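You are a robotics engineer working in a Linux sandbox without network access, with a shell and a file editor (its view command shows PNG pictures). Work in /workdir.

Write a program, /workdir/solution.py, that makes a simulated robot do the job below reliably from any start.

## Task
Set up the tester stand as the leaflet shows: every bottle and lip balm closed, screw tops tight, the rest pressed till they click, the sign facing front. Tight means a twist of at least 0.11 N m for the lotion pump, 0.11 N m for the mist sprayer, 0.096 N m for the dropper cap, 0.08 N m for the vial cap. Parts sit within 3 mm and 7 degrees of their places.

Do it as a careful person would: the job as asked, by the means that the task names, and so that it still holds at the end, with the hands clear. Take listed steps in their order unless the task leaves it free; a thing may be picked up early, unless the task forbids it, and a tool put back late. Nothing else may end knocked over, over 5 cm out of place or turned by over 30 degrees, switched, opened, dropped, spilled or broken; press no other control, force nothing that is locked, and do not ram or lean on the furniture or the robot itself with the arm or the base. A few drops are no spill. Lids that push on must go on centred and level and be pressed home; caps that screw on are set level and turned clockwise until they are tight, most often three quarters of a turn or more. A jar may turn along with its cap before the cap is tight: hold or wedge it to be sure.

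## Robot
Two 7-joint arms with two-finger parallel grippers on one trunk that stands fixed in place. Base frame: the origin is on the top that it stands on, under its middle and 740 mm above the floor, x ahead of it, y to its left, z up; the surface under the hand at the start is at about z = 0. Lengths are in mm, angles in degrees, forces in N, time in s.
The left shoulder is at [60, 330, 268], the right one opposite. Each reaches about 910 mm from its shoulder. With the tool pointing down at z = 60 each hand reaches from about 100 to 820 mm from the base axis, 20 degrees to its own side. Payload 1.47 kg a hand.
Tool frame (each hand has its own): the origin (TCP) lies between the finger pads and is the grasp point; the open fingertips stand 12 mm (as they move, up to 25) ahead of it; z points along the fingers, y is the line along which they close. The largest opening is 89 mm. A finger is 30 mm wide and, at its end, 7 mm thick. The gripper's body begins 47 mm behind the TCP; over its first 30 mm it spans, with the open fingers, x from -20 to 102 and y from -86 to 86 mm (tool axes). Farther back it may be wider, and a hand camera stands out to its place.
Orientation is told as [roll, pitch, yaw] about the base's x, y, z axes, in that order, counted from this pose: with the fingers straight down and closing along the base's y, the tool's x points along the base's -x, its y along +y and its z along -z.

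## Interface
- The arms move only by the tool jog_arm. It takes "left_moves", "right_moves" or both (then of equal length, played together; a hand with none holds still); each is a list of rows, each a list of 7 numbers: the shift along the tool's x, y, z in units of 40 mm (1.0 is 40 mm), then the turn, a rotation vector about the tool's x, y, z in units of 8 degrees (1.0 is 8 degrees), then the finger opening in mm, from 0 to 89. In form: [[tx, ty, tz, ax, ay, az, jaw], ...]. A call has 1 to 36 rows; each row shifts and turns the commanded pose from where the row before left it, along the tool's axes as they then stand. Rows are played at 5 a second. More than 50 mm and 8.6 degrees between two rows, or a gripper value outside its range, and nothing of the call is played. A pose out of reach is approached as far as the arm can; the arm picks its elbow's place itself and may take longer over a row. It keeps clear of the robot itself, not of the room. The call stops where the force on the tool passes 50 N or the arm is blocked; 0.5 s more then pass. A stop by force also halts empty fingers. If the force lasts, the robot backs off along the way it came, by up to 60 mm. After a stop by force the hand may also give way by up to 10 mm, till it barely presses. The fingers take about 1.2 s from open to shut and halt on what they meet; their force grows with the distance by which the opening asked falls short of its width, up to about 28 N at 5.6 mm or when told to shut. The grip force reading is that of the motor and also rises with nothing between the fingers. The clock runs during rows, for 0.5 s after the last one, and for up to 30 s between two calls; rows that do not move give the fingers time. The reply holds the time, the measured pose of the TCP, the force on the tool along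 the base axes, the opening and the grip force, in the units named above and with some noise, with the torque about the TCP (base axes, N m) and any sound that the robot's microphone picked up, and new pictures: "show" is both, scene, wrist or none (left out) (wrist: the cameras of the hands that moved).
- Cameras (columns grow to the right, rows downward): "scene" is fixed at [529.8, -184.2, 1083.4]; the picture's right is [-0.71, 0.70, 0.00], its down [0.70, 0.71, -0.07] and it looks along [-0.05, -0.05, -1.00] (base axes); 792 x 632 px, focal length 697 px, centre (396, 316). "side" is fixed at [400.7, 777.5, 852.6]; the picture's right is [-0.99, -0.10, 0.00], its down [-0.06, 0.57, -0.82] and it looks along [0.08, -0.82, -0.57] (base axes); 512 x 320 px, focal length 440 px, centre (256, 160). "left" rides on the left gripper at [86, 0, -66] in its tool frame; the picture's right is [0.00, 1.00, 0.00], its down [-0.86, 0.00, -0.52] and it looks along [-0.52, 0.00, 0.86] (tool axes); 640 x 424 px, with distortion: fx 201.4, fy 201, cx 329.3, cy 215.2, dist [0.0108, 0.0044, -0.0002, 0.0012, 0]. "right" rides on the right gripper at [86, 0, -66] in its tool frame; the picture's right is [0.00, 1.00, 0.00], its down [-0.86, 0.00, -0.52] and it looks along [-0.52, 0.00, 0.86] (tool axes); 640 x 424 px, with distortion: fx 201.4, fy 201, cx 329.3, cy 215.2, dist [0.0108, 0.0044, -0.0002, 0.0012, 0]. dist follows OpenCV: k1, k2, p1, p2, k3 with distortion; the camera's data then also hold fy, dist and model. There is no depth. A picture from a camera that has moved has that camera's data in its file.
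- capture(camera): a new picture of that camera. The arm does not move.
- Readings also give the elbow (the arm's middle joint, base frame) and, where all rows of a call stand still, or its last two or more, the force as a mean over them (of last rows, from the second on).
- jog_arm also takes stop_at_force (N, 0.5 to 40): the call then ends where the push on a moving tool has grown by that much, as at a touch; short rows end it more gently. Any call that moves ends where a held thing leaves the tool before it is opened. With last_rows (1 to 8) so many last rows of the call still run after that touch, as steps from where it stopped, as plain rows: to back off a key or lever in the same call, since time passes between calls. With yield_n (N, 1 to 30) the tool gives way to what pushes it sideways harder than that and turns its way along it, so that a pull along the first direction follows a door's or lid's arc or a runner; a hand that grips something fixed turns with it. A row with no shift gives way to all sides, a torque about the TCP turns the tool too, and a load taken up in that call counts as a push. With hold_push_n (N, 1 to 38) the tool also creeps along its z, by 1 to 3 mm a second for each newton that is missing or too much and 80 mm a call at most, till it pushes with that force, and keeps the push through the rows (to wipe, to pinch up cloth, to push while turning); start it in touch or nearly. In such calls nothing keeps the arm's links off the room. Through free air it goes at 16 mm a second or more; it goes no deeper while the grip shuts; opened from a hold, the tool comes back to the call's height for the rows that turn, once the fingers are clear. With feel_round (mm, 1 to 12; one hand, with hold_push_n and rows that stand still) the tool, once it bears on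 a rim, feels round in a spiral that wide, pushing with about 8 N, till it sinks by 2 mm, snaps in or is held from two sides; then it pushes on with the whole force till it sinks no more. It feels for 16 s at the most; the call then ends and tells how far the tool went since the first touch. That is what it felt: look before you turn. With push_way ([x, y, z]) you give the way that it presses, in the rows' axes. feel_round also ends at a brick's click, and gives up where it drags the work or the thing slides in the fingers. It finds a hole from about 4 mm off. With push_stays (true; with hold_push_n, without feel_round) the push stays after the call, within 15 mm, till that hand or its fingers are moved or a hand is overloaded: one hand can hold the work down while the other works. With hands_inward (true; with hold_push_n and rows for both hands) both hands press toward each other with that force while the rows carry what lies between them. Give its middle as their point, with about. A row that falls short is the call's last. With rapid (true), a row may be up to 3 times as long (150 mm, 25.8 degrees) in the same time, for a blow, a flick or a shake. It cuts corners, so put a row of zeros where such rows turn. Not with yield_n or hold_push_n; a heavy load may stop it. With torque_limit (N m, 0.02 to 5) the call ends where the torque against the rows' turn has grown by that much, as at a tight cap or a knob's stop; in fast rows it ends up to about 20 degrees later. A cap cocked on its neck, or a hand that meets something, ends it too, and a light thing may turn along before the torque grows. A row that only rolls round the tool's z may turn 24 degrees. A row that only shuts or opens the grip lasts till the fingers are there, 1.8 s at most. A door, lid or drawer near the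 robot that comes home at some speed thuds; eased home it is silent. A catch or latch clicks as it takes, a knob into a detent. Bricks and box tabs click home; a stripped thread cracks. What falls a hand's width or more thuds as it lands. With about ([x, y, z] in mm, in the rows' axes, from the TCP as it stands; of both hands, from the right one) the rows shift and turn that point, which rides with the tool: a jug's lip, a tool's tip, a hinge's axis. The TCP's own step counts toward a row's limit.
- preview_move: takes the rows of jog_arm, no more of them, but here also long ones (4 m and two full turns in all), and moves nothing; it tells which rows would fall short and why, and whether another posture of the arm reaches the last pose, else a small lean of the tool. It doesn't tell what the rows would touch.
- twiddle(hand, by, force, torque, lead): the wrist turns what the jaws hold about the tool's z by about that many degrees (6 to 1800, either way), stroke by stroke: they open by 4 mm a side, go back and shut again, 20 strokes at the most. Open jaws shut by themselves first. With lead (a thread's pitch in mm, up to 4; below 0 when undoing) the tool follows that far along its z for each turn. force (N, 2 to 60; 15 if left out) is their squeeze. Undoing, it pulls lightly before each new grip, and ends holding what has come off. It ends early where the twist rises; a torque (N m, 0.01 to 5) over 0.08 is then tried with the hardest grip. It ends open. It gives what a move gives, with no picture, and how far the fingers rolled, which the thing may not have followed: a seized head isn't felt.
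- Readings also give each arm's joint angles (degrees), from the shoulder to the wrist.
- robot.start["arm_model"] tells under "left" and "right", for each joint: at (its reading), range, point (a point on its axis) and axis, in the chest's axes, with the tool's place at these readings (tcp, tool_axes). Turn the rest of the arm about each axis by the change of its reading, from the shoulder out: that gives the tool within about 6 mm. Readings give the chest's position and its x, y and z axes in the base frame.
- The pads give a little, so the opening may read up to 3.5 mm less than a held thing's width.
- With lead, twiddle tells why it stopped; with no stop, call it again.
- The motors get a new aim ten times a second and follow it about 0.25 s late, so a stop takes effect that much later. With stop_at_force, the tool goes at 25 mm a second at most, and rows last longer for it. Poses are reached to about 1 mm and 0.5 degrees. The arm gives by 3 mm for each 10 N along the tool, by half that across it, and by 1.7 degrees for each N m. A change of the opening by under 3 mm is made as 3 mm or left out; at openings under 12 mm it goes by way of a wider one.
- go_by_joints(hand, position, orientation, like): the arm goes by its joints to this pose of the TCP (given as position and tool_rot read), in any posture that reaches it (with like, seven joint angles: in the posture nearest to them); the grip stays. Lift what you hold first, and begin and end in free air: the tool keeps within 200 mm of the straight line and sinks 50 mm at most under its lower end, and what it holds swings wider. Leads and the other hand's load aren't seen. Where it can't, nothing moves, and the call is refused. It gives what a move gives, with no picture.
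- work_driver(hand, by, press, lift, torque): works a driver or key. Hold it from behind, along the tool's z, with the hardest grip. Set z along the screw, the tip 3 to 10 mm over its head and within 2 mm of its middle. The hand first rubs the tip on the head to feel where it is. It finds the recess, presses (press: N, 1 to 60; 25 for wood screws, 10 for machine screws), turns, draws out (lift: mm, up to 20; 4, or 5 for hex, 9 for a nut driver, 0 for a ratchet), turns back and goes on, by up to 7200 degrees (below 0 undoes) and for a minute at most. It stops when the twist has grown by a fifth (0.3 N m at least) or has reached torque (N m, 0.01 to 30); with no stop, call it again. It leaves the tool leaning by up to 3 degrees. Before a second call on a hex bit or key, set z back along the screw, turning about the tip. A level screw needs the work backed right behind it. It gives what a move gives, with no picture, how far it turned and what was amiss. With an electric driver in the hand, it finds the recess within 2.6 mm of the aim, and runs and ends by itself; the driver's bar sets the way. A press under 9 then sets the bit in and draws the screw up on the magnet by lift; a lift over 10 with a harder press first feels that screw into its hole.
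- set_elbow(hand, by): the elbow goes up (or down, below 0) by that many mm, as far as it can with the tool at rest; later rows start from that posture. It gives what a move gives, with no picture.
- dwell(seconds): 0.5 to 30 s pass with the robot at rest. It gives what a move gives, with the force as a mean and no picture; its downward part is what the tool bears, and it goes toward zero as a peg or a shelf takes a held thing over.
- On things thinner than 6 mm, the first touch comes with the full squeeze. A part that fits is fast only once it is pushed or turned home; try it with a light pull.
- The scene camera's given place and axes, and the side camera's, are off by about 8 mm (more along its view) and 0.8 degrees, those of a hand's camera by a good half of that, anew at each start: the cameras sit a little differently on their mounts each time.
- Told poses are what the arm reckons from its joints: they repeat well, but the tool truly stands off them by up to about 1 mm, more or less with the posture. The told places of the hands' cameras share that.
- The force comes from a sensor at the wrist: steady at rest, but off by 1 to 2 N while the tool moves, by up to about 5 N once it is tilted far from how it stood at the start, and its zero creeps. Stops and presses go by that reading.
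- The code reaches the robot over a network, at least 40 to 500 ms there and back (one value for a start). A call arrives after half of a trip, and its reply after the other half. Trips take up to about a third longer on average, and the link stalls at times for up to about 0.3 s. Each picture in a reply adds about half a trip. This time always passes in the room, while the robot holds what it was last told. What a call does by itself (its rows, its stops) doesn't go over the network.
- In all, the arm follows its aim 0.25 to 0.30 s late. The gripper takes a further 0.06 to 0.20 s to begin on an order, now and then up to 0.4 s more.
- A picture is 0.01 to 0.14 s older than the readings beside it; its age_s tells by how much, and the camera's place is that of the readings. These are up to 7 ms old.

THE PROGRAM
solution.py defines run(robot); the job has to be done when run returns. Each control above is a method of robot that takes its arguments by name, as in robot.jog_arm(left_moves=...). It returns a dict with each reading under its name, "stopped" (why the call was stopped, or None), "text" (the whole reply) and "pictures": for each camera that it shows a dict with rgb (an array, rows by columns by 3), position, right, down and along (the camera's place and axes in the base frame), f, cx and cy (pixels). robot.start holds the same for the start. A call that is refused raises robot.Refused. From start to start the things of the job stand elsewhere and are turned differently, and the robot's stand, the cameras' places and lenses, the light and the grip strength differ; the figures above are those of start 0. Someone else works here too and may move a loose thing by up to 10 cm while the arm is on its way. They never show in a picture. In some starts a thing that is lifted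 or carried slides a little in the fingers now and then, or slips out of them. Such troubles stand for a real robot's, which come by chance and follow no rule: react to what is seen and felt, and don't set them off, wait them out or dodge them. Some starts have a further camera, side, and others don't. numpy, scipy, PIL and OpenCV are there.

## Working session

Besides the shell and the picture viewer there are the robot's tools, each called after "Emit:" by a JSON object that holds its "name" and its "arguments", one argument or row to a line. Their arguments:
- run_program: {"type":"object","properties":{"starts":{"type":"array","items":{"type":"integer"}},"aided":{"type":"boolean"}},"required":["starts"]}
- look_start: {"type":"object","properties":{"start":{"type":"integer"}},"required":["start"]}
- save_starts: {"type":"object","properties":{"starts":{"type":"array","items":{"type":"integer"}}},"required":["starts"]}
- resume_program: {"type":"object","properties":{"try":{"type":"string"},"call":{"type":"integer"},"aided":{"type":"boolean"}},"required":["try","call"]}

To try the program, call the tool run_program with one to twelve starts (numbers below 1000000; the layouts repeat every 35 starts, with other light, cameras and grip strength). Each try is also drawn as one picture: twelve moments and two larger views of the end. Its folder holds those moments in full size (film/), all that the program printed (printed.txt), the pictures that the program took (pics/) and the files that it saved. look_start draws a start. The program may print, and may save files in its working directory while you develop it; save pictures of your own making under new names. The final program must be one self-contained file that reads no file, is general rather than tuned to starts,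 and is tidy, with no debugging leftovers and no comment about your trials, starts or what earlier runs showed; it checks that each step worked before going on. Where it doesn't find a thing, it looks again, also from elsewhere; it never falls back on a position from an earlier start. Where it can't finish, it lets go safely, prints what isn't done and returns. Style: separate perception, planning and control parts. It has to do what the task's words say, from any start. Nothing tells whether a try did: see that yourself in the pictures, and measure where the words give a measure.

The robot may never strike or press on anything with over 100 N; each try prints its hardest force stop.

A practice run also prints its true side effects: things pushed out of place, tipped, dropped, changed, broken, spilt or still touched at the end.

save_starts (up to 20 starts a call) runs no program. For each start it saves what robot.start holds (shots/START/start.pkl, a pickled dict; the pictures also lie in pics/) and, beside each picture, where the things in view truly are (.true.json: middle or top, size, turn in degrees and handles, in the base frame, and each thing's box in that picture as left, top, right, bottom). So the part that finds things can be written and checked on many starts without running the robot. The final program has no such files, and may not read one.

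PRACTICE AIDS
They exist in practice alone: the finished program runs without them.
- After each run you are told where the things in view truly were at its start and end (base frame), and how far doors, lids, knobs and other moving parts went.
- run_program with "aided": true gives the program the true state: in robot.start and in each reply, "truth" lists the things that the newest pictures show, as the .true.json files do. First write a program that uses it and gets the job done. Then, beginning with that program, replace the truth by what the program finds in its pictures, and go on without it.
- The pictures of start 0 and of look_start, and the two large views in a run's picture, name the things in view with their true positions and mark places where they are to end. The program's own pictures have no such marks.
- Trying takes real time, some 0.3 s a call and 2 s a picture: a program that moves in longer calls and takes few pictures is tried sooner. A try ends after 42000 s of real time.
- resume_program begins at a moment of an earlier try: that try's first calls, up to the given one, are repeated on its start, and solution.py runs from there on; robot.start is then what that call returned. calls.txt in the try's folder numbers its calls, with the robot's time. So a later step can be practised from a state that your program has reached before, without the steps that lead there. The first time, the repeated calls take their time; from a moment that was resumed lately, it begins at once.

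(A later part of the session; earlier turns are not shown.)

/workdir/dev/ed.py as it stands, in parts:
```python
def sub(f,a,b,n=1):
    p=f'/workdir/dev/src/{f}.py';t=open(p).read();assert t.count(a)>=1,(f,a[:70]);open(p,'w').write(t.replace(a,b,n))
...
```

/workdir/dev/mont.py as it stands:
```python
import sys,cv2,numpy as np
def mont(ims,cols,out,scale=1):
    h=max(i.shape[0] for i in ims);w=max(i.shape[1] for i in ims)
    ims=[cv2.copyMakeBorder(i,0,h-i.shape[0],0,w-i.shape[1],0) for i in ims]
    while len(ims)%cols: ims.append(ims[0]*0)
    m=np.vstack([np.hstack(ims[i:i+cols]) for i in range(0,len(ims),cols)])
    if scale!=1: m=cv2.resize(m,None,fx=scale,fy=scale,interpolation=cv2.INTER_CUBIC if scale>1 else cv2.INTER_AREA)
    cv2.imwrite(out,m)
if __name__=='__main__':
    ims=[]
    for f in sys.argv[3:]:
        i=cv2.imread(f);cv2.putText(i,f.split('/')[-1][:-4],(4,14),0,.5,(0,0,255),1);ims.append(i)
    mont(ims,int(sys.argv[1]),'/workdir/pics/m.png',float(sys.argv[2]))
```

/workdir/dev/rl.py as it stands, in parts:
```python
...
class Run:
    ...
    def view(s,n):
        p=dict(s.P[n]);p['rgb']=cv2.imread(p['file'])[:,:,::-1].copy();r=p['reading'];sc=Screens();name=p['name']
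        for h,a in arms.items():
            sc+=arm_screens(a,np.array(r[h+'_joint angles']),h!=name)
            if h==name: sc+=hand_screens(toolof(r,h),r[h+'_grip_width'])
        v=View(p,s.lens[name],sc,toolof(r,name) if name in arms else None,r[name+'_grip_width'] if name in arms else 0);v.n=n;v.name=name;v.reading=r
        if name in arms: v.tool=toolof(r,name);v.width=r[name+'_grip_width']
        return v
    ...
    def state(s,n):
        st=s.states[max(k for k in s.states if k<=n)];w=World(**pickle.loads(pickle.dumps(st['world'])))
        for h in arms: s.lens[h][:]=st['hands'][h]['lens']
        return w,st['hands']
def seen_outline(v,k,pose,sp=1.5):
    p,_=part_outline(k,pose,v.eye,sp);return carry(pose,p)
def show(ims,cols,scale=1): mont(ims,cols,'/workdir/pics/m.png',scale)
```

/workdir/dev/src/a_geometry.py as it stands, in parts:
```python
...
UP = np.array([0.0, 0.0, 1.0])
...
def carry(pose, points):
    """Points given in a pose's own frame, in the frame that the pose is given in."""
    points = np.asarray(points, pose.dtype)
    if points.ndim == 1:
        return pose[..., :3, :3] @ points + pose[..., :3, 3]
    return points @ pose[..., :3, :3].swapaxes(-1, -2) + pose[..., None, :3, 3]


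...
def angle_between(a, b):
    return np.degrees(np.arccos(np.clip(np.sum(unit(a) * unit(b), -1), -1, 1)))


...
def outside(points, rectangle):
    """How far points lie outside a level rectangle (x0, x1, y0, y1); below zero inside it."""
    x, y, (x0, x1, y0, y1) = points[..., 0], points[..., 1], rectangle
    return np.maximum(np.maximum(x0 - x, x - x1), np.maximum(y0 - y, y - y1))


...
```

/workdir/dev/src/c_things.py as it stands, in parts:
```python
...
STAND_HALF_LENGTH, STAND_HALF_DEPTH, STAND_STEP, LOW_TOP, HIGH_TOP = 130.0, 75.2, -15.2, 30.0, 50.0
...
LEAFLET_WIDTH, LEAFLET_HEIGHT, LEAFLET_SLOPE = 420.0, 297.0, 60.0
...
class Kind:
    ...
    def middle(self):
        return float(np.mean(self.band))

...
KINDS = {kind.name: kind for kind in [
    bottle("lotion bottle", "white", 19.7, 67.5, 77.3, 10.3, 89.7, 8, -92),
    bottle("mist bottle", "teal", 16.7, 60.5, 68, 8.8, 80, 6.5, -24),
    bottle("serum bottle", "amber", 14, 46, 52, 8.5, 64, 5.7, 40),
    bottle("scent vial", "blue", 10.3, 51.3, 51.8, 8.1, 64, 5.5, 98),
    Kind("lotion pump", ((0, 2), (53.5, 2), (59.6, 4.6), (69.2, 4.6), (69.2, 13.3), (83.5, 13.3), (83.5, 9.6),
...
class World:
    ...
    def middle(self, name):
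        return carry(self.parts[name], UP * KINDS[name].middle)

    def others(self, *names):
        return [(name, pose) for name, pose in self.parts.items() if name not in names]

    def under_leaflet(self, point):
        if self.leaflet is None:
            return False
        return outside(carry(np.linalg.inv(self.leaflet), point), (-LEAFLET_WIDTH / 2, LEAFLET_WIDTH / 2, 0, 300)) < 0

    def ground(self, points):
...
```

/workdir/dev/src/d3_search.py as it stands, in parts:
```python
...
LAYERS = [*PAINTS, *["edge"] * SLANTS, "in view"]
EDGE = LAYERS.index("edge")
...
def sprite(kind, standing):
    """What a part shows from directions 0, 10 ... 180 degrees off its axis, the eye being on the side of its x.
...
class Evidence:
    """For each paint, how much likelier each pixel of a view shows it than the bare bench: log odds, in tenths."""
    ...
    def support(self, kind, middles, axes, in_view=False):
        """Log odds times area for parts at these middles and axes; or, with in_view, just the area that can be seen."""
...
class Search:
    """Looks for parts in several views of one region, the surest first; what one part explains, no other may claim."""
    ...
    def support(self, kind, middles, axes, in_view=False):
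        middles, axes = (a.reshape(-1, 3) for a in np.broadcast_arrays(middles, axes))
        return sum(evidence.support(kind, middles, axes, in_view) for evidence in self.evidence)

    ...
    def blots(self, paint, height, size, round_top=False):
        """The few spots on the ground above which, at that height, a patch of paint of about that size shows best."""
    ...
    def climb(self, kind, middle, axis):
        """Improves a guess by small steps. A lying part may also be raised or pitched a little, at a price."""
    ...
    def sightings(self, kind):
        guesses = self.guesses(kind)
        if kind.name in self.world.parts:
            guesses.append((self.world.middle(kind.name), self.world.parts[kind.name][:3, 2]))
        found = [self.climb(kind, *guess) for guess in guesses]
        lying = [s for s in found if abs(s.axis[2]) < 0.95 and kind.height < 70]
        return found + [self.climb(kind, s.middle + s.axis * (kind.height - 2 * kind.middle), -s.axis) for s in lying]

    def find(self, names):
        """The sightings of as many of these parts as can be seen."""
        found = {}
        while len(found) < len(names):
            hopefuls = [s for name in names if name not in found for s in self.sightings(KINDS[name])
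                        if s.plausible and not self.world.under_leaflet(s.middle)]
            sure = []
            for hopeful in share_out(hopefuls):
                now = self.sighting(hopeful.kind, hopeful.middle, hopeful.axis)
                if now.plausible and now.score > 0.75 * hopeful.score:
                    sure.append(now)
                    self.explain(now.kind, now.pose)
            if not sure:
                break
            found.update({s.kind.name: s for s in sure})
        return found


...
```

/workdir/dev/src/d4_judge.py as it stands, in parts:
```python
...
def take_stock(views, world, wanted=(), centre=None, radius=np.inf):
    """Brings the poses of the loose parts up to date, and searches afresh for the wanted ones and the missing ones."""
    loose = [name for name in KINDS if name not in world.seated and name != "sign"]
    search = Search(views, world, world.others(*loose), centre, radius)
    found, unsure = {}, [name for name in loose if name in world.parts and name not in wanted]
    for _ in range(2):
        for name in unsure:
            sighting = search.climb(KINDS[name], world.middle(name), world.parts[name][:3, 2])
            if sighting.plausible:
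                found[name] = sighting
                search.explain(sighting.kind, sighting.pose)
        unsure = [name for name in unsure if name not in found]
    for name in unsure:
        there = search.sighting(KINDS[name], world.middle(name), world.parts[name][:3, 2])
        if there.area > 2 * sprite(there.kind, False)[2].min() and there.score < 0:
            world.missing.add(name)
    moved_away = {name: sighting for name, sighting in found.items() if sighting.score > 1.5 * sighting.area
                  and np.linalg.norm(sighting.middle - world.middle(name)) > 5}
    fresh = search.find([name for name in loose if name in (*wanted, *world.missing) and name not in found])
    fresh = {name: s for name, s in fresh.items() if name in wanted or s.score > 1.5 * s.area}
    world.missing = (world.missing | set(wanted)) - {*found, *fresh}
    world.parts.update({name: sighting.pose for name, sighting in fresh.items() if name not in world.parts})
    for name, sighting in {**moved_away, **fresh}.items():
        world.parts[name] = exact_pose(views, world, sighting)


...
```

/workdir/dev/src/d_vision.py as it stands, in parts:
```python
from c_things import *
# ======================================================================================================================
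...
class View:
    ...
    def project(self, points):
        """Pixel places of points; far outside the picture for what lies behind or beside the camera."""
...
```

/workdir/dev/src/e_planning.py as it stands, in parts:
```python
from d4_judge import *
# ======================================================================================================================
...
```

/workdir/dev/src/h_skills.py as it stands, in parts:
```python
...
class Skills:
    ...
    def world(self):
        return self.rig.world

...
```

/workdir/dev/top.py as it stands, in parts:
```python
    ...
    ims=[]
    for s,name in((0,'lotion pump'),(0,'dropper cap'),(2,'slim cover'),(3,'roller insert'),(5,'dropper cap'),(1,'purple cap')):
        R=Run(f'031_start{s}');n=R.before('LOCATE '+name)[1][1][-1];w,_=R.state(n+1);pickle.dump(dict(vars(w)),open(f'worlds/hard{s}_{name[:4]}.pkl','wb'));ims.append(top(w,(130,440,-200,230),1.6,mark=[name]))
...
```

```bash
cd /workdir/dev; cat > /tmp/a.py <<'E'
from rl import *
R=Run('031_start2')
ns=[n for n in R.ns if 525<=n<=552];print(ns)
w,_=R.state(537)
print(w.missing, carry(np.linalg.inv(w.stand),w.middle('slim cover')))
ims=[]
for n in ns[-6:]:
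    v=R.view(n);im=cv2.imread(R.P[n]['file'])
    for q in v.project(seen_outline(v,KINDS['slim cover'],w.parts['slim cover'],4)): cv2.circle(im,tuple(np.int32(q)),1,(0,0,255),-1)
    cv2.putText(im,str(n),(10,20),0,0.7,(0,0,255),2);ims.append(im)
show(ims,2)
E
python /tmp/a.py 2>&1 | tail -5 || true; cp /tmp/a.py a1.py; python a1.py
```

```text
Traceback (most recent call last):
  File "/tmp/a.py", line 1, in <module>
    from rl import *
ModuleNotFoundError: No module named 'rl'
[528, 540, 542, 544, 546, 550, 552]
{'slim cover'} [273.8  66.4  21.4]
```

```bash
cd /workdir/dev; cat > a1.py <<'E'
from rl import *
R=Run('031_start2')
last=None
for k in sorted(R.states):
    w,_=R.state(k)
    if 'slim cover' in w.parts:
        s=(tuple(carry(np.linalg.inv(w.stand),w.middle('slim cover')).round(0)),round(angle_between(w.parts['slim cover'][:3,2],UP)),'slim cover' in w.missing)
        if s!=last: print(k,[float(x) for x in s[0]],s[1:])
        last=s
E
python a1.py; grep -E "^(STEP|Trouble|LOCATE)" ../runs/031_start2/out.txt | head -40 | cut -c1-150; ls ../runs/031_start2
```

```text
18 [207.0, -4.0, 19.0] (90, False)
53 [206.0, -5.0, 19.0] (90, False)
148 [207.0, -5.0, 19.0] (90, False)
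186 [206.0, -5.0, 20.0] (90, False)
193 [274.0, 66.0, 21.0] (180, False)
451 [274.0, 66.0, 21.0] (180, True)
545 [138.0, 69.0, 22.0] (0, False)
553 [122.0, 11.0, 21.0] (180, False)
560 [122.0, 11.0, 22.0] (180, False)
569 [126.0, 17.0, 22.0] (0, False)
578 [124.0, 1.0, 22.0] (180, False)
586 [123.0, -61.0, 22.0] (0, False)
593 [123.0, -12.0, 22.0] (0, False)
599 [123.0, -68.0, 22.0] (180, False)
606 [123.0, -66.0, 22.0] (180, False)
884 [123.0, -65.0, 21.0] (180, False)
911 [124.0, -65.0, 21.0] (180, False)
970 [124.0, -64.0, 21.0] (180, False)
1538 [123.0, -64.0, 22.0] (180, False)
STEP lotion bottle
LOCATE lotion bottle set() [-189.4   85.8   66.2] [-1.4  0.3  0.6] h-149 t0
STEP mist bottle
LOCATE mist bottle set() [-259.9   85.6   57.6] [-1.7  0.9  0.3] h-168 t0
Trouble: the mist bottle slipped out of the fingers.
STEP mist bottle
LOCATE mist bottle set() [-258.6   85.3   57.5] [0.1 0.1 0.2] h-152 t0
STEP serum bottle
LOCATE serum bottle set() [-408.7   70.8   14. ] [-0.4 -1.  -0.4] h-41 t90
LOCATE serum bottle set() [-225.4  111.9   21.8] [-0.6 -0.9  1.6] h-90 t90
STEP scent vial
LOCATE scent vial set() [-152.9 -142.    47.3] [-1.9 -4.3 -0.2] h-123 t0
STEP lotion pump
LOCATE lotion pump set() [275.9  45.8  21.5] [ 3.8 -4.6 -1. ] h-133 t91
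Trouble: the lotion pump is not seen in its place.
STEP lotion pump
LOCATE lotion pump set() [-93.1  16.8 127.9] [0.4 0.1 0.2] h9 t0
STEP mist sprayer
LOCATE mist sprayer set() [252.5  89.8  78.7] [-1.6  0.7  0.3] h17 t0
STEP dropper cap
LOCATE dropper cap set() [300.1 -98.6  19.9] [ 2.1  0.1 -0.9] h-84 t90
STEP roller insert
LOCATE roller insert {'slim cover'} [376.9 118.    7.7] [-0.5  0.1 -0.8] h167 t90
STEP wide cover
LOCATE wide cover {'slim cover'} [ 206.3 -125.5   22.4] [-0.9  1.5  0.1] h-87 t0
STEP slim cover
LOCATE slim cover set() [122.1  10.8  21.5] [52.2 30.4 -0. ] h-100 t180
LOCATE slim cover set() [121.8  10.6  21.5] [ 0.3 -0.1  0. ] h-108 t180
Trouble: no way is found to bring the slim cover to its place.
STEP slim cover
LOCATE slim cover set() [126.2  16.6  21.5] [-7.4 -1.1 -0. ] h167 t0
Trouble: no way is found to bring the slim cover to its place.
STEP slim cover
LOCATE slim cover set() [124.4   0.8  21.5] [12.5  9.9  0. ] h115 t180
Trouble: no way is found to bring the slim cover to its place.
STEP slim cover
LOCATE slim cover set() [123.4 -61.4  21.5] [44.6 43.5  0. ] h-102 t0
LOCATE slim cover set() [122.9 -12.2  21.5] [-34.3 -35.3   0. ] h-26 t0
LOCATE slim cover set() [122.8 -68.5  21.5] [39.8 39.8 -0. ] h169 t180
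Trouble: the slim cover is not to be found.
calls.txt
film
film.png
out.txt
pics
pics.pkl
printed.txt
solution.py
```

View /workdir/pics/m.png

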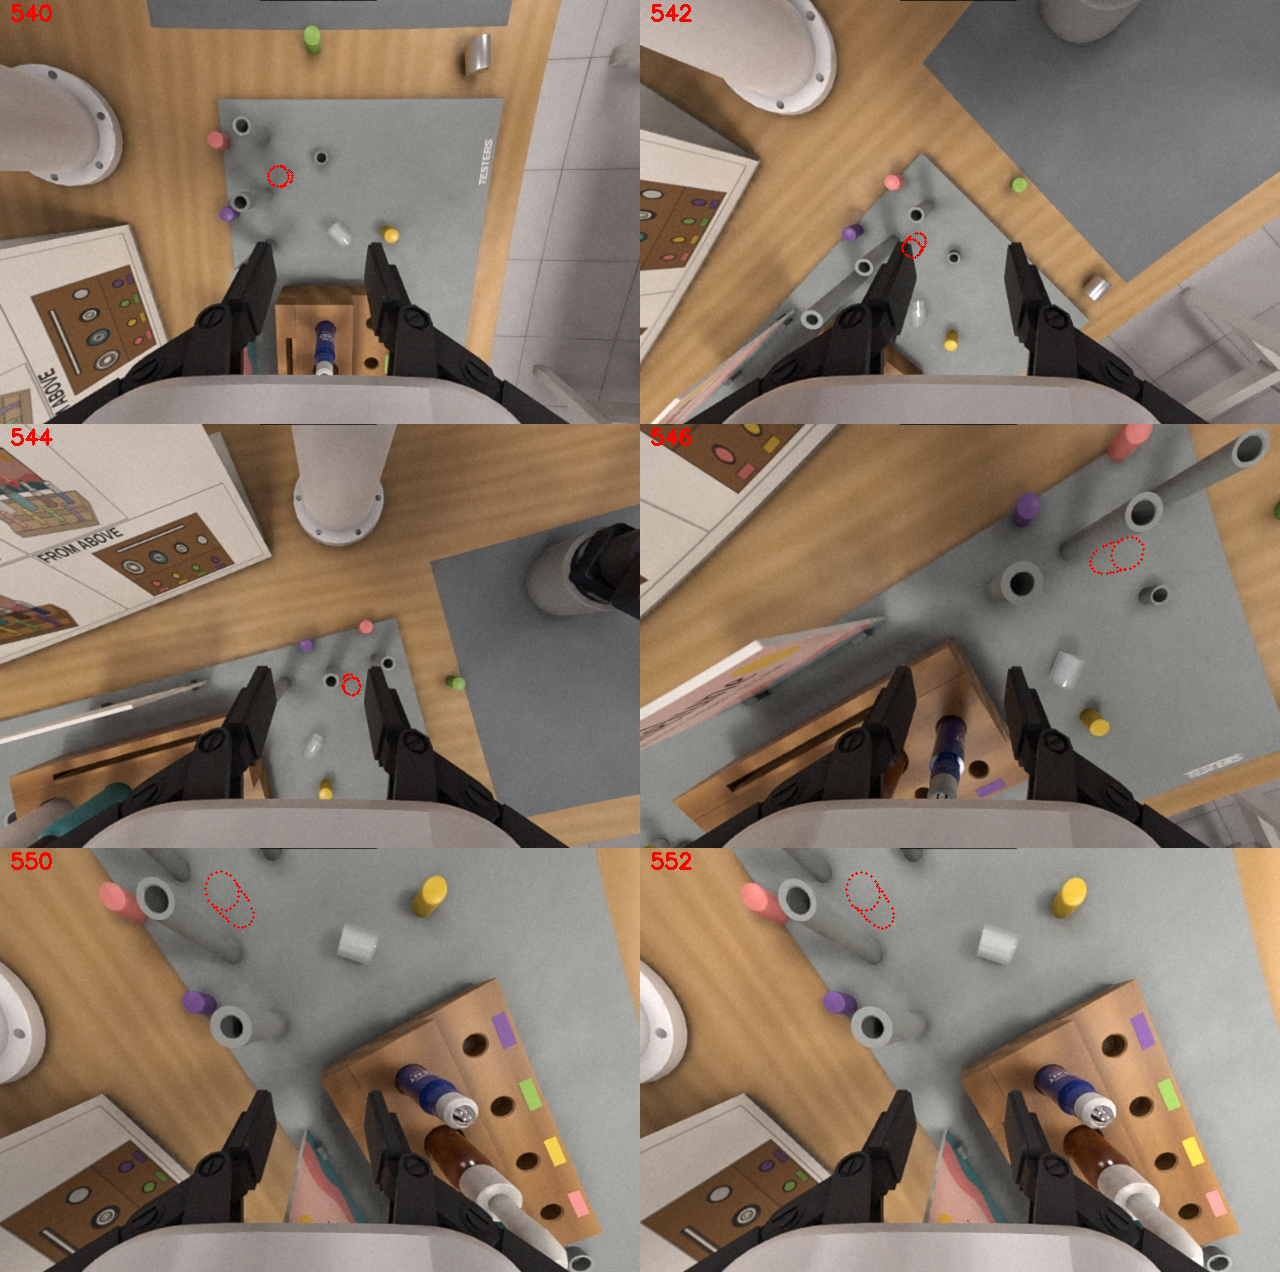

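```bash
cd /workdir/dev; sed -n 1,234p src/d3_search.py
```

```text
from d2_parts import *
# ======================================================================================================================
# PERCEPTION: finding parts by their colours
# ======================================================================================================================

# Brightness and its spread; red and blue; their spread along and across that hue. See shades().
PAINTS = {"white": (0.2, 0.26, 0.05, -0.02, 0.024, 0.016), "clear": (0.16, 0.13, 0.005, -0.003, 0.022, 0.015),
          "silver": (-0.05, 0.34, 0.05, -0.005, 0.05, 0.035), "black": (-0.95, 0.3, 0.045, 0.01, 0.04, 0.035),
          "gold": (-0.2, 0.36, 0.24, -0.41, 0.14, 0.04), "amber": (-0.8, 0.28, 0.42, -0.22, 0.17, 0.08),
          "teal": (-0.33, 0.26, -0.48, 0.03, 0.13, 0.03), "blue": (-0.88, 0.28, -0.11, 0.45, 0.14, 0.045),
          "pink": (-0.38, 0.24, 0.48, -0.05, 0.09, 0.035), "yellow": (-0.12, 0.22, 0.19, -0.72, 0.18, 0.04),
          "green": (-0.16, 0.22, -0.15, -0.54, 0.13, 0.04), "purple": (-0.54, 0.3, 0.29, 0.39, 0.12, 0.045)}
SLANTS = 6                                       # directions of edges that are told apart
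LAYERS = [*PAINTS, *["edge"] * SLANTS, "in view"]
EDGE = LAYERS.index("edge")
INSIDE, AROUND = 80, 36
GREYS = ("white", "clear", "silver")
SEE_THROUGH = {"clear": 0.12, "silver": 0.1, "amber": 0.6}           # the share of the ground's hue that a paint takes on
# The same for the mat, the bench and the robot's mat.
GROUNDS = np.float32([(0.0, 0.035, 0.002, 0.0, 0.012, 0.012), (0.0, 0.05, 0.24, -0.31, 0.04, 0.02),
                      (-0.39, 0.05, 0.01, 0.03, 0.018, 0.018)])


def bell(values, middle, spread):
    return np.exp(-0.5 * np.minimum(((values - middle) / spread) ** 2, 60)) / (2.507 * spread)


def hue_density(colours, red, blue, lengthwise, across):
    c, s = unit([red, blue]).tolist()
    return (bell(colours[1] * c + colours[2] * s, red * c + blue * s, lengthwise)
            * bell(colours[2] * c - colours[1] * s, 0.0, across))


def edge_frame(slant):
    """For a small square of pixels, their distances along and across an edge in one of the SLANTS directions."""
    return np.tensordot(turn(2, -180 * slant / SLANTS)[:2, :2], np.indices((17, 17))[::-1] - 8, 1)


def edge_filter(slant):
    """Gives the height of a sharp step in that direction, and nothing for an even slope."""
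    lengthwise, across = edge_frame(slant)
    narrow, wide = (across * bell(across, 0, width) * bell(lengthwise, 0, 2.0) for width in (1.0, 2.8))
    kernel = narrow / np.sum(narrow * across) - wide / np.sum(wide * across)
    return np.float32(kernel / np.sum(kernel * np.clip(across / 2.5, -0.5, 0.5)))


def backdrop(view, world):
    """What each pixel would show without the parts.

    Returns how far (mm) it lies outside each of the GROUNDS, whether it shows a post, and whether anything else.
    """
    rows, columns = view.rgb.shape[:2]
    rays = view.rays(np.stack(np.meshgrid(np.arange(0.5, columns, 2), np.arange(0.5, rows, 2)), -1)).reshape(-1, 3)
    on_mat, on_bench = (view.eye + rays * ((view.eye[2] - z) / np.maximum(-rays[:, 2], 0.1))[:, None]
                        for z in world.stand[2, 3] + np.array([MAT_TOP, 0]))
    local = np.linalg.inv(world.stand)
    off_mat = outside(carry(local, on_mat), MAT)
    off_robot_mat = outside(on_bench @ world.stand[:3, :3], ROBOT_MAT)
    covered = ((view.screens + bench_screens(world, 1.5, posts=False)).hide(view.eye, on_mat)
               | (outside(carry(local, on_mat), MAT_PRINT) < 0) | (outside(carry(local, on_bench), BENCH) > -3))
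    layers = (off_mat, -np.minimum(off_mat, off_robot_mat), off_robot_mat,
              post_screens(world, 1.0).hide(view.eye, on_mat), covered)
    layers = np.stack([cv2.resize(np.float32(a).reshape(rows // 2, -1), (columns, rows)) for a in layers])
    return layers[:3], layers[3] > 0.2, layers[4] > 0.2


def shades(view, ground, bare):
    """Each pixel's colour as (brightness, red, blue) in logarithms, and that of the ground around it.

    Brightness counts from that of the mat in the same light, and red and blue from the mat's grey, so that neither
    shadows nor the camera's colour cast matter. ground tells which of the GROUNDS lies behind a pixel, and bare whether
    nothing known covers it.
    """
    red, green, blue = np.log(cv2.GaussianBlur(view.rgb, (3, 3), 0.7).astype(np.float32) + 12).transpose(2, 0, 1)
    own, plain = np.stack([green, red - green, blue - green]), GROUNDS[:, [0, 2, 3]][ground].transpose(2, 0, 1)
    sampled = bare & (ground == 0) if np.sum(bare & (ground == 0)) > 2000 else bare
    own[1:] -= np.median((own - plain)[1:, sampled], axis=1)[:, None, None]
    light = (own - plain).transpose(1, 2, 0)
    usable = np.float32(bare & (np.hypot(light[..., 1], light[..., 2]) < 0.04 + 0.06 * (ground > 0)))[..., None]
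    window = int(np.clip(30 * view.focal[0] / view.eye[2], 10, 50)) * 2 + 1
    spread = cv2.blur(cv2.blur(np.dstack([light * usable, usable]), (window, window)), (window, window))
    filled = np.where(usable, light, spread[..., :3] / (spread[..., 3:] + 1e-4))
    offset, scale = np.float32([3.2, -0.25, -0.25]), np.float32([100, 500, 500])
    light = cv2.medianBlur(((filled - offset) * scale + 0.5).clip(0, 255).astype(np.uint8), window) / scale + offset
    own[0] -= light[..., 0]
    return own, light[..., 1:].transpose(2, 0, 1)


@lru_cache(maxsize=None)
def sprite(kind, standing):
    """What a part shows from directions 0, 10 ... 180 degrees off its axis, the eye being on the side of its x.

    Returns, for each direction, points counted from its middle, their layers of evidence and the area shown. The points
    are INSIDE ones on its face, then AROUND ones on its outline and as many just beyond it. Of a clear cover that stands
    on end only the closed end catches the light.
    """
    skin = kind.skin(0.6)
    if kind.clear and standing:
        skin = skin[skin[:, 2] > kind.height - 0.1]
    levels, names = zip(*kind.paints)
    paint = np.array([LAYERS.index(name) for name in names])[np.searchsorted(levels, skin[:, 2] - 1e-6)]
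    if names == ("silver",):
        paint[(skin[:, 2] == kind.mouth[0]) & (np.hypot(*skin[:, :2].T) < kind.mouth[1])] = LAYERS.index("black")
    points, layers, areas = [], [], []
    for slant in range(0, 181, 10):
        local = (skin - UP * kind.middle) @ turn(1, slant)
        order = np.argsort(-local[:, 2])
        shown = order[np.unique(np.round(local[order, :2]) @ [1000, 1], return_index=True)[1]]
        shape = np.zeros((200, 200), np.uint8)
        shape[tuple(np.round(local[shown, 1::-1] + 100).astype(int).T)] = 1
        chosen = [evenly(shown, INSIDE)]
        flat = [local[chosen[0], :2]]
        for size in (1, 7):
            grown = cv2.dilate(shape, cv2.getStructuringElement(cv2.MORPH_ELLIPSE, (size, size)))
            contours, _ = cv2.findContours(grown, cv2.RETR_EXTERNAL, cv2.CHAIN_APPROX_NONE)
            flat.append(evenly(np.vstack(contours)[:, 0], AROUND) - 100.0)
            chosen.append(shown[np.linalg.norm(flat[-1][:, None] - local[shown, :2], axis=2).argmin(1)])
        points.append(np.c_[np.vstack(flat), local[np.concatenate(chosen), 2]] @ turn(1, slant).T)
        layers.append(np.r_[paint[chosen[0]], [EDGE] * AROUND, paint[chosen[2]]])
        areas.append(len(shown))
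    return np.float32(points), np.array(layers), np.float32(areas)


def evenly(items, count):
    return items[((np.arange(count) + 0.5) * len(items) / count).astype(int)]


class Evidence:
    """For each paint, how much likelier each pixel of a view shows it than the bare bench: log odds, in tenths."""

    def __init__(self, view, world):
        self.view = view
        off_grounds, post, covered = backdrop(view, world)
        ground = off_grounds.argmin(0)
        own, tint = shades(view, ground, ~covered & ~post)
        hues, bare = own - np.concatenate([0 * tint[:1], tint]), 1.0
        for off, (level, spread, *hue) in zip(off_grounds, GROUNDS.tolist()):
            shaded = bell(own[0], level - 0.15, 0.2) * (own[0] < level)
            bare += (off < 6) * (0.8 * bell(own[0], level, spread) + 0.25 * shaded) * hue_density(hues, *hue)
        self.odds = np.full((len(LAYERS), *ground.shape), 10, np.int8)
        plain = GROUNDS[:, [0, 2, 3]][ground].transpose(2, 0, 1)
        for layer, (name, paint) in zip(self.odds, PAINTS.items()):
            pure, at_edge = (bell(c[0], *paint[:2]) * hue_density(c - SEE_THROUGH.get(name, 0) * plain, *paint[2:])
                             for c in (own, own + 0.7 * (own - plain)))
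            layer[:] = 10 * np.log((0.8 * pure + 0.5 * at_edge) / bare + 0.06)
            layer[post] = 0 if name in GREYS else np.maximum(layer[post], 0)
        for slant, layer in enumerate(self.odds[EDGE:-1]):
            step = np.sqrt(sum(cv2.filter2D(channel, -1, edge_filter(slant)) ** 2 for channel in own))
            grain = [np.median(step[::4, ::4][(ground == k)[::4, ::4]]) if np.any(ground[::4, ::4] == k) else 0
                     for k in range(len(GROUNDS))]
            crest = step / cv2.dilate(step + 1e-6, np.uint8(np.abs(edge_frame(slant)[0, 5:-5, 5:-5]) < 0.6))
            layer[:] = np.clip(20 * np.log(step / (2.4 * np.float32(grain)[ground] + 0.012) + 0.1), -15, 25)
            layer[:] = np.minimum(layer, np.clip(90 * (crest - 0.62), -5, 25))
        self.odds[EDGE:-1, cv2.dilate(np.uint8(post), np.ones((3, 3))) > 0] = 0
        covered[[0, -1]] = covered[:, [0, -1]] = True
        self.odds[:, covered] = 0

    def look_up(self, layers, pixels):
        _, rows, columns = self.odds.shape
        pixels = (pixels + 0.5).astype(np.int32)
        return self.odds[layers, pixels[..., 1].clip(0, rows - 1), pixels[..., 0].clip(0, columns - 1)]

    def weight(self, points):
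        return np.minimum((250 / np.linalg.norm(points - self.view.eye, axis=-1)) ** 2, 2)

    def explain(self, kind, pose):
        """Takes the pixels that a part covers out of the search."""
        if kind.length:
            pieces = [box(-kind.length / 2 - 4, kind.length / 2 + 4, -7, 7, 0, kind.height + 4, 30)]
        else:
            pieces = [np.vstack([ring(r0 + 1.5, z0 - 1.5, 12), ring(r1 + 1.5, z1 + 1.5, 12)])
                      for (z0, r0), (z1, r1) in zip(kind.profile, kind.profile[1:])]
        covered = np.zeros(self.odds.shape[1:], np.uint8)
        for piece in pieces:
            pixels = self.view.project(carry(pose, piece))
            if self.view.frames(pixels).any():
                cv2.fillConvexPoly(covered, cv2.convexHull((pixels + 0.5).astype(np.int32)), 1)
        self.odds[:, covered > 0] = 0

    def support(self, kind, middles, axes, in_view=False):
        """Log odds times area for parts at these middles and axes; or, with in_view, just the area that can be seen."""
        points, layers, areas = sprite(kind, bool(abs(axes[0, 2]) > 0.95))
        toward = unit(self.view.eye - middles)
        cosine = np.sum(toward * axes, -1, keepdims=True)
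        row = np.round(np.degrees(np.arccos(cosine[:, 0].clip(-1, 1))) / 10).astype(int)
        side = unit(toward - cosine * axes + [1e-4, 2e-4, 0])
        frame = np.stack([side, np.cross(axes, side), axes], 1).astype(np.float32)
        pixels, layers = self.view.project(np.float32(middles[:, None]) + points[row] @ frame), layers[row]
        rim = pixels[:, INSIDE:-AROUND]
        slants = azimuth(np.roll(rim, 1, 1) - np.roll(rim, -1, 1)) * SLANTS / 180
        layers[:, INSIDE:-AROUND] += np.round(slants).astype(int) % SLANTS
        odds = self.look_up(-1 if in_view else layers, pixels)
        odds[:, -AROUND:] = np.maximum(odds[:, -AROUND:], 0)
        face, outline, spill = (part.mean(1) / 10 for part in np.split(odds, [INSIDE, INSIDE + AROUND], axis=1))
        colour, doubt = face - spill, np.maximum(face - spill - 2 * np.maximum(outline, 0), 0)
        mean = face if in_view else colour - 0.7 * doubt + 1.3 * outline
        return mean * areas[row] * self.weight(middles)


@dataclass
class Sighting:
    kind: Kind
    middle: np.ndarray
    axis: np.ndarray
    score: float
    area: float

    @property
    def pose(self):
        return along(self.middle - self.axis * self.kind.middle, self.axis)

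    def overlaps(self, other):
        """Whether the two would have to fill the same space."""
        cores = [carry(s.pose, [UP * z for z in steps(min(6, s.kind.middle), s.kind.height - 6, 4)]) for s in (self, other)]
        radii = [np.interp(steps(min(6, s.kind.middle), s.kind.height - 6, 4), *np.transpose(s.kind.profile))
                 for s in (self, other)]
        return (np.linalg.norm(cores[0][:, None] - cores[1], axis=2) < 0.7 * (radii[0][:, None] + radii[1])).any()

    @property
    def worth(self):
        """Its rank among rivals: by score and cleanness, and lower for a squat part on its side, which is rare."""
        rare = self.kind.height < self.kind.width and abs(self.axis[2]) < 0.95
        return self.score * abs(self.score) / max(self.area, 1) * (0.5 if rare else 1)

    @property
    def in_view(self):
        return self.area > 0.35 * sprite(self.kind, abs(self.axis[2]) > 0.95)[2].min()

    @property
    def plausible(self):
        """Whether enough of it was seen, and that clearly enough, to believe in it."""
        return self.in_view and self.score > 0.6 * self.area
```

```bash
cd /workdir/dev; cat > a1.py <<'E'
from rl import *
R=Run('031_start2')
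for lo,hi,centre in((186,192,None),(540,544,'c'),(546,552,'c')):
    ns=[n for n in R.ns if lo<=n<=hi];w,_=R.state(lo);print(ns,w.missing)
    vs=[R.view(n) for n in ns];inv=np.linalg.inv(w.stand)
    w0,_=R.state(186);true=w0.parts['slim cover'];k=KINDS['slim cover']
    loose=[n for n in KINDS if n not in w.seated and n!='sign']
    S=Search(vs,w,w.others(*loose),w.middle('slim cover'),160)
    s=S.climb(k,carry(true,UP*k.middle),true[:3,2]);print('true',carry(inv,s.middle).round(),s.score,s.area,s.plausible)
    for s in S.sightings(k): print(carry(inv,s.middle).round(),s.axis.round(1),round(s.score,1),round(s.area,1),s.plausible)
E
python a1.py; grep -nE "^#(17[5-9]|18[0-9]|19[0-4]) " ../runs/031_start2/out.txt | cut -c1-110
```

```text
[186, 189, 191] set()
true [206.  -1.  17.] 2583.0241200343903 3030.2757417109415 True
[282. -99.  21.] [-0. -0. -1.] 880.0 251.6 True
[ 303. -105.   18.] [-0.2 -1.   0. ] 361.3 713.4 False
[300. -86.  22.] [0. 0. 1.] 372.8 274.1 True
[ 302. -130.   21.] [-0. -0. -1.] 292.3 163.2 True
[ 288. -105.   21.] [-0. -0. -1.] 197.4 192.6 True
[287. -89.  19.] [ 0.5 -0.9  0. ] 130.2 755.2 False
[ 167. -125.   22.] [0. 0. 1.] 119.4 20.4 True
[206.  -1.  17.] [-1.   0.1  0.1] 2583.0 3030.3 True
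[ 304. -107.   18.] [0.2 1.  0. ] 353.0 678.6 False
[285. -87.  20.] [-0.5  0.9  0. ] 89.3 769.8 False
[206.  -1.  17.] [ 1.  -0.1 -0.1] 2368.2 3044.0 True
[540, 542, 544] {'slim cover'}
true [205.  -5.  19.] 1059.3112046815143 1685.718440389458 True
[205.   1.  21.] [-0. -0. -1.] 293.3 765.2 False
[144. -77.  21.] [-0. -0. -1.] 19.8 0.0 False
[161. -65.  22.] [0. 0. 1.] 4.9 0.0 False
[139.  40.  22.] [0. 0. 1.] 4.4 6.7 False
[138.  69.  22.] [0. 0. 1.] 10.0 3.2 False
[161.  89.  21.] [-0. -0. -1.] 22.3 185.0 False
[255.  83.  21.] [-0. -0. -1.] -725.7 657.8 False
[546, 550, 552] set()
true [206.  -1.  18.] 9360.706159773206 3421.048799058425 True
[204.  -2.  19.] [ 1.  -0.1  0.1] 10038.0 3355.6 True
[123.  60.  21.] [-0. -0. -1.] 181.7 44.6 True
[127.  61.  22.] [0. 0. 1.] 160.3 44.4 True
[126.  17.  22.] [0. 0. 1.] 130.9 6.9 False
[ 62. 121.  21.] [-0. -0. -1.] 162.8 45.2 True
[122.  14.  21.] [-0. -0. -1.] 136.0 22.2 True
[129. -51.  22.] [0. 0. 1.] 84.7 69.7 True
[126.  64.  22.] [0. 0. 1.] 122.5 44.5 True
[204.  -2.  18.] [-1.   0.1 -0.2] 7785.2 3534.0 True
232:#175 287s R go_by_j dq3 q[-44,-20,50,140,19,55,-87]  p[435.9,-273.8,170.7] r[-0,0,-100] F[-0.2,0.5,-0.2] M
233:#176 pic right
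235:#177 289s R jog2  p[429.9,-309.5,170.1] r[0,-0,-100] F[0.3,0.4,-0.6] M[-0.060,0.040,0.000] w20.4 g28 
236:#178 pic right
237:#179 291s R jog3  p[433.1,-291.4,113.4] r[-0,0,-100] F[0.3,-0.1,0.1] M[-0.010,0.060,0.000] w20.4 g28 
238:#180 pic right
241:#181 292s R jog1  p[435.9,-272.5,107.9] r[0,-0,-100] F[0.1,0.2,-0.2] M[-0.040,0.010,0.000] w20.4 g28 
242:#182 294s R jog2 {'stop_at_force': 6.0} p[435.9,-272.6,99.7] r[0,-0,-100] F[-0.1,0.1,-0.1] M[-0.030,0.000,
243:#183 298s R jog18 {'stop_at_force': 6.0} p[435.6,-273.6,84.8] r[-0,0,-100] F[-0.4,0.5,0.8] M[-0.090,-0.030
245:#184 299s R jog1  p[435.6,-273.6,84.7] r[-0,0,-100] F[0.0,0.8,0.3] M[-0.120,0.010,0.000] w38.9 g0 
246:#185 301s R jog3  p[435.1,-273.9,171.4] r[-0,0,-100] F[-0.1,0.1,0.2] M[-0.020,-0.010,-0.010] w38.9 g0 
247:#186 pic right
250:#187 302s R jog1  p[435.0,-273.6,171.4] r[-0,0,-100] F[-0.2,0.3,0.1] M[-0.060,-0.040,-0.010] w55.5 g0 
251:#188 304s R go_by_j dq1 q[-22,-37,64,159,41,53,-40]  p[285.2,-163.8,83.7] r[-0,-5,-135] F[-0.1,0.1,0.3] M[
252:#189 pic right
253:#190 309s R go_by_j dq1 q[-32,-36,72,153,42,55,140]  p[299.0,-149.8,82.5] r[0,7,45] F[-0.3,0.1,0.3] M[-0.0
254:#191 pic right
257:#192 313s R jog1  p[298.9,-149.7,82.5] r[0,7,45] F[-0.3,0.1,0.2] M[-0.010,-0.050,0.000] w44.8 g0 
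258:#193 314s R go_by_j dq1 q[-19,-50,51,155,37,71,136]  p[283.3,-174.1,159.9] r[-0,4,47] F[0.1,0.2,0.2] M[-0.
259:#194 pic right
```

```bash
cd /workdir/dev; cat tsearch.py | head -50; cat u5.py | head -40; cat > a1.py <<'E'
from rl import *
R=Run('031_start2')
for lo,hi,centre in((189,192,None),(540,544,'c')):
    ns=[n for n in R.ns if lo<=n<=hi];w,_=R.state(lo);print(ns,w.missing)
    vs=[R.view(n) for n in ns];inv=np.linalg.inv(w.stand)
    w0,_=R.state(186);true=w0.parts['slim cover'];k=KINDS['slim cover']
    loose=[n for n in KINDS if n not in w.seated and n!='sign']
    S=Search(vs,w,w.others(*loose),w.middle('slim cover'),160)
    s=S.climb(k,carry(true,UP*k.middle),true[:3,2]);print('true',carry(inv,s.middle).round(),s.score,s.area,s.plausible)
    for e in S.evidence: print('  view',e.support(k,s.middle[None],s.axis[None]),e.support(k,s.middle[None],s.axis[None],True))
    print(carry(inv,S.blots('clear',10.85,21.7)).round())
ims=[]
for n in (189,191,540,542):
    v=R.view(n);im=cv2.imread(R.P[n]['file']);p=v.project(s.middle[None])[0].astype(int)
    e=Evidence(v,w);c=lambda a:cv2.resize(a[max(p[1]-40,0):p[1]+40,max(p[0]-40,0):p[0]+40],(320,320),interpolation=0)
    g=lambda a:cv2.cvtColor(np.uint8(np.clip(128+3*a.astype(int),0,255)),cv2.COLOR_GRAY2BGR)
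    ims+=[c(im),c(g(e.odds[LAYERS.index('clear')])),c(g(e.odds[EDGE:-1].max(0)))]
show(ims,3)
E
python a1.py
```

```text
from ds import *
from d3_search import *
def compare(D,found,verbose=False):
    bad=[]
    for n,k in KINDS.items():
        if n=='sign':continue
        if n not in found: bad.append(n+' MISSING');continue
        s=found[n];c=carry(s.pose,UP*k.height/2);T=[t for t in D.truth if t['name']==('lip balm tube' if 'tube' in n else n)];tilt=angle_between(s.axis,UP)
        msg=f'{n} {s.score/s.area:.1f}/{s.area:.0f}'
        if T:
            t=min(T,key=lambda t:np.linalg.norm(c-t['centre']));e=np.linalg.norm(c-t['centre']);msg+=f' e{e:.1f}'+(f' t{tilt:.0f}/{t["tilt"]}' if abs(tilt-t['tilt'])>4 else '')
            if e>3 or abs(tilt-t['tilt'])>8: bad.append(msg);continue
        elif tilt>1: bad.append(msg+f' t{tilt:.0f}');continue
        if verbose or s.score/s.area<1:bad.append(msg)
    return bad
if __name__=='__main__':
  for r in sys.argv[1:]:
    D=DS(r if '_' in r else f'020_start{r}');V=[v for v in D.survey if v.name!='scene'];t=time.time()
    S=Search(V,D.world,[('sign',D.world.stand@upright([0,119.5,8]))]);t1=time.time();found=S.find([n for n in KINDS if n!='sign'])
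    print(r,f'{t1-t:.1f}s {time.time()-t1:.1f}s',' | '.join(compare(D,found,len(sys.argv)==2)))
"""re-runs the survey offline, and saves the world"""
from rl import *
NAMES={'header sign':'sign','wide clear cover':'wide cover','slim clear cover':'slim cover'}
def truth(s):
    T=[]
    for c in('scene','left','right','side'):
        f=f'/workdir/shots/{s%35}/pics/000_{c}.true.json'
        if os.path.exists(f): T+=[t for t in json.load(open(f))['things'] if all(np.linalg.norm(np.array(t['centre'])-u['centre'])>8 for u in T)]
    return T
def compare(w,s):
    out=[];T=truth(s)
    for n,p in w.parts.items():
        if n.endswith(' cap') and n.split()[0] in COLOURS: continue
        c=carry(p,UP*KINDS[n].height/2);cand=[t for t in T if NAMES.get(t['name'],t['name'])==('lip balm tube' if 'tube' in n else n)]
        if not cand: out.append(f'{n}:?');continue
        t=min(cand,key=lambda t:np.linalg.norm(t['centre']-c));d=np.linalg.norm(t['centre']-c);a=abs(t['tilt']-angle_between(p[:3,2],UP))
        if d>2.5 or a>8: out.append(f'{n}:{d:.0f}mm {a:.0f}deg')
    return out
if __name__=='__main__':
  for run in sys.argv[1:]:
    s=int(run.split('start')[1]);R=Run(run);w,_=R.state(R.ns[0]);V=[R.view(n) for n in R.ns[:8]];t=time.process_time();L=[R.lens['left'],R.lens['right']]
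    w.stand,sh=fit_stand_afresh(V,w.stand,world_screens(w),L);w.leaflet=find_leaflet(V,w.stand);t1=time.process_time()-t
    p=find_sign(V,w.stand);w.parts['sign']=sign_pose(V,w,p);take_stock(V,w,[n for n in KINDS if n!='sign'])
    print(run,w.stand[:3,3],round(sh,2),L[0][:3].round(1),L[1][:3].round(1),f'{t1:.0f}s {time.process_time()-t:.0f}s',w.missing,compare(w,s),flush=True)
    pickle.dump(dict(vars(w)),open(f'/workdir/dev/worlds/{s%35}.pkl','wb'))
[189, 191] set()
true [207.  -4.  20.] 653.4032447559676 2041.1486521146705 False
  view [782.2] [1284.]
  view [-128.7] [757.1]
[[ 203.   -0.    8.]
 [ 231.  107.    8.]
 [ 173.   60.    8.]
 [ 311.   57.    8.]
 [ 126.  105.    8.]
 [ 243.   60.    8.]
 [ 276.    5.    8.]
 [ 303. -105.    8.]]
[540, 542, 544] {'slim cover'}
true [205.  -5.  19.] 1059.3112046815143 1685.718440389458 True
  view [1518.2] [749.]
  view [-152.7] [460.7]
  view [-306.2] [476.]
[[204.  -1.   8.]
 [114. 121.   8.]
 [186. 124.   8.]
 [349.  99.   8.]
 [224.  99.   8.]
 [169.  64.   8.]
 [259. 129.   8.]
 [251.  89.   8.]]
```

View /workdir/pics/m.png

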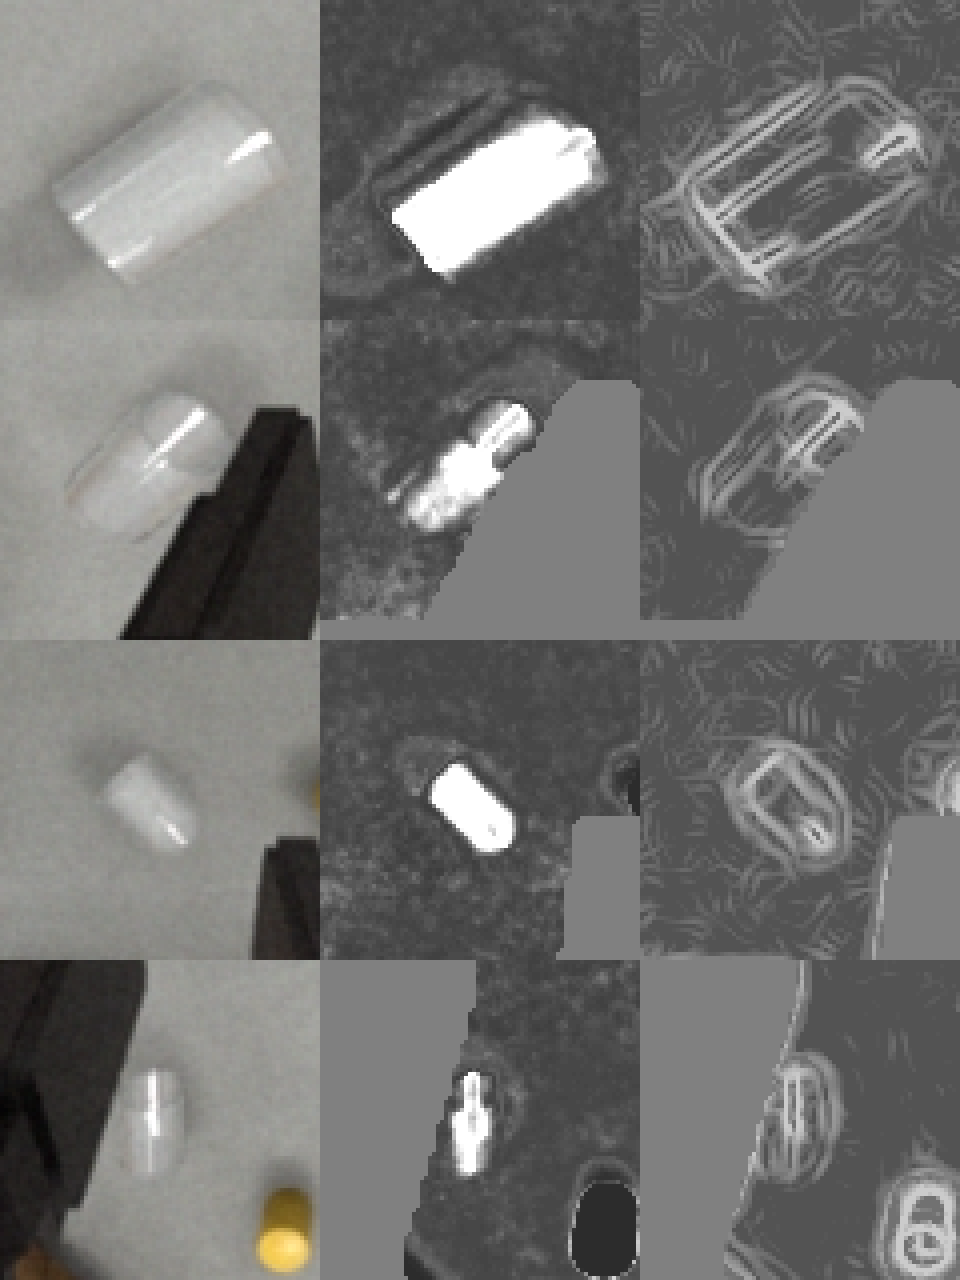

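```bash
cd /workdir/dev; cat ed.py; python - <<'E'
from ed import *
sub('d3_search','''            layer[:] = 10 * np.log((0.8 * pure + 0.5 * at_edge) / bare + 0.06)''','''            layer[:] = 10 * np.log((0.8 * pure + 0.5 * at_edge) / bare + (0.25 if name == "clear" else 0.06))''')
sub('d3_search','''        return self.area > 0.35 * sprite(self.kind, abs(self.axis[2]) > 0.95)[2].min()
''','''        """How much of it was seen, in units of its cross-section."""
        return self.area / (np.pi * self.kind.width ** 2 / 4)
''')
sub('d3_search','''return self.in_view and self.score''','''return self.in_view > 0.35 and self.score''')
sub('d3_search','''if s.plausible and not self.world.under_leaflet(s.middle)]''','''if s.plausible and not self.world.shut_off(s.middle)]''')
sub('c_things','''    def under_leaflet(self, point):
        if self.leaflet is None:
            return False
        return outside(carry(np.linalg.inv(self.leaflet), point), (-LEAFLET_WIDTH / 2, LEAFLET_WIDTH / 2, 0, 300)) < 0
''','''    def shut_off(self, point):
        """Whether a point near the ground lies inside the stand or under the leaflet."""
        areas = [(self.stand, (-STAND_HALF_LENGTH, STAND_HALF_LENGTH, -STAND_HALF_DEPTH, STAND_HALF_DEPTH)),
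                 (self.leaflet, (-LEAFLET_WIDTH / 2, LEAFLET_WIDTH / 2, 0, LEAFLET_HEIGHT))]
        return any(outside(carry(np.linalg.inv(pose), point), area) < 2 for pose, area in areas if pose is not None)
''')
sub('d4_judge','''if there.area > 2 * sprite(there.kind, False)[2].min() and there.score < 0:''','''if there.in_view > 2 and there.score < -0.2 * there.area:''')
sub('d4_judge','''if name in wanted or s.score > 1.5 * s.area}''','''if name in wanted or s.in_view > 1 and s.score > 1.5 * s.area}''')
E
grep -n "under_leaflet\|\.in_view" src/*.py *.py | grep -v "^a1"; cat > a1.py <<'E'
from rl import *
R=Run('031_start2')
for lo,hi,wanted in((189,192,['lotion pump']),(540,544,['slim cover']),(546,552,['slim cover'])):
    ns=[n for n in R.ns if lo<=n<=hi];w,_=R.state(lo);print(ns,w.missing)
    vs=[R.view(n) for n in ns];inv=np.linalg.inv(w.stand)
    take_stock(vs,w,wanted,w.middle(wanted[0]),160 if lo>200 else 60)
    print(w.missing,carry(inv,w.middle('slim cover')),angle_between(w.parts['slim cover'][:3,2],UP))
E
python a1.py; sed -i 's/^    pickle.dump(dict(vars(w)).*$//' u5.py; python u5.py 031_start0 031_start1 031_start2 031_start3 & python u5.py 031_start4 031_start5 031_start8 031_start13; wait
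```

```text
def sub(f,a,b,n=1):
    p=f'/workdir/dev/src/{f}.py';t=open(p).read();assert t.count(a)>=1,(f,a[:70]);open(p,'w').write(t.replace(a,b,n))
def cut(f,start,end,new):
    """replaces from the line that begins with start up to (not including) the one that begins with end"""
    p=f'/workdir/dev/src/{f}.py';t=open(p).read();i=t.index(start);j=t.index(end,i+1) if end else len(t);open(p,'w').write(t[:i]+new+t[j:])
src/d3_search.py:233:        return self.in_view > 0.35 and self.score > 0.6 * self.area
src/d4_judge.py:97:        if there.in_view > 2 and there.score < -0.2 * there.area:
src/d4_judge.py:102:    fresh = {name: s for name, s in fresh.items() if name in wanted or s.in_view > 1 and s.score > 1.5 * s.area}
[189, 191] set()
set() [205.8  -5.1  19.9] 89.97011515106601
[540, 542, 544] {'slim cover'}
{'slim cover'} [273.8  66.4  21.4] 179.96882329221975
[546, 550, 552] set()
set() [205.2  -1.2  18.7] 90.05420249246002
031_start4 [ 516.1 -332.6   -0.3] 0.86 [ 2.3 -3.8  3.9] [-2.  -1.5  7.6] 13s 37s set() ['roller insert:4mm 0deg']
031_start0 [ 516.3 -333.4   -0.2] 0.86 [ 2.7  3.  -0.8] [-0.4 -3.2 -7.3] 14s 39s set() ['vial cap:3mm 0deg']
031_start1 [ 480.6 -296.3   -0.4] 0.82 [-3.5 -0.   6.8] [-2.9  0.2  4.3] 12s 35s set() ['vial cap:145mm 0deg', 'slim cover:200mm 90deg', 'wide cover:271mm 180deg']
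031_start5 [ 516.8 -333.    -0.3] 0.84 [ -2.4  -0.6 -14.6] [-2.1 -7.5  4. ] 16s 40s set() ['slim cover:4mm 0deg', 'green tube:3mm 0deg']
031_start2 [ 518.1 -331.5   -0.1] 0.83 [ 4.3 -1.1 -2.1] [ 6.4  1.7 -3.9] 12s 36s set() ['mist bottle:3mm 0deg', 'scent vial:3mm 0deg', 'pink tube:3mm 0deg', 'serum bottle:3mm 0deg', 'purple tube:3mm 0deg', 'green tube:3mm 0deg']
031_start8 [ 516.8 -332.9   -0.4] 0.77 [-3.6  1.4 -1.1] [-0.6  1.3  6. ] 13s 35s set() ['slim cover:174mm 90deg', 'wide cover:171mm 90deg']
031_start3 [ 516.4 -332.8    0. ] 0.81 [-2.3  0.5 -4.9] [-4.6  3.7 -4.2] 12s 36s set() ['slim cover:3mm 9deg']
031_start13 [ 515.5 -331.5   -0.5] 0.82 [-1.5 -3.  -1.2] [-4.3 -2.5 10.9] 13s 37s set() []
```

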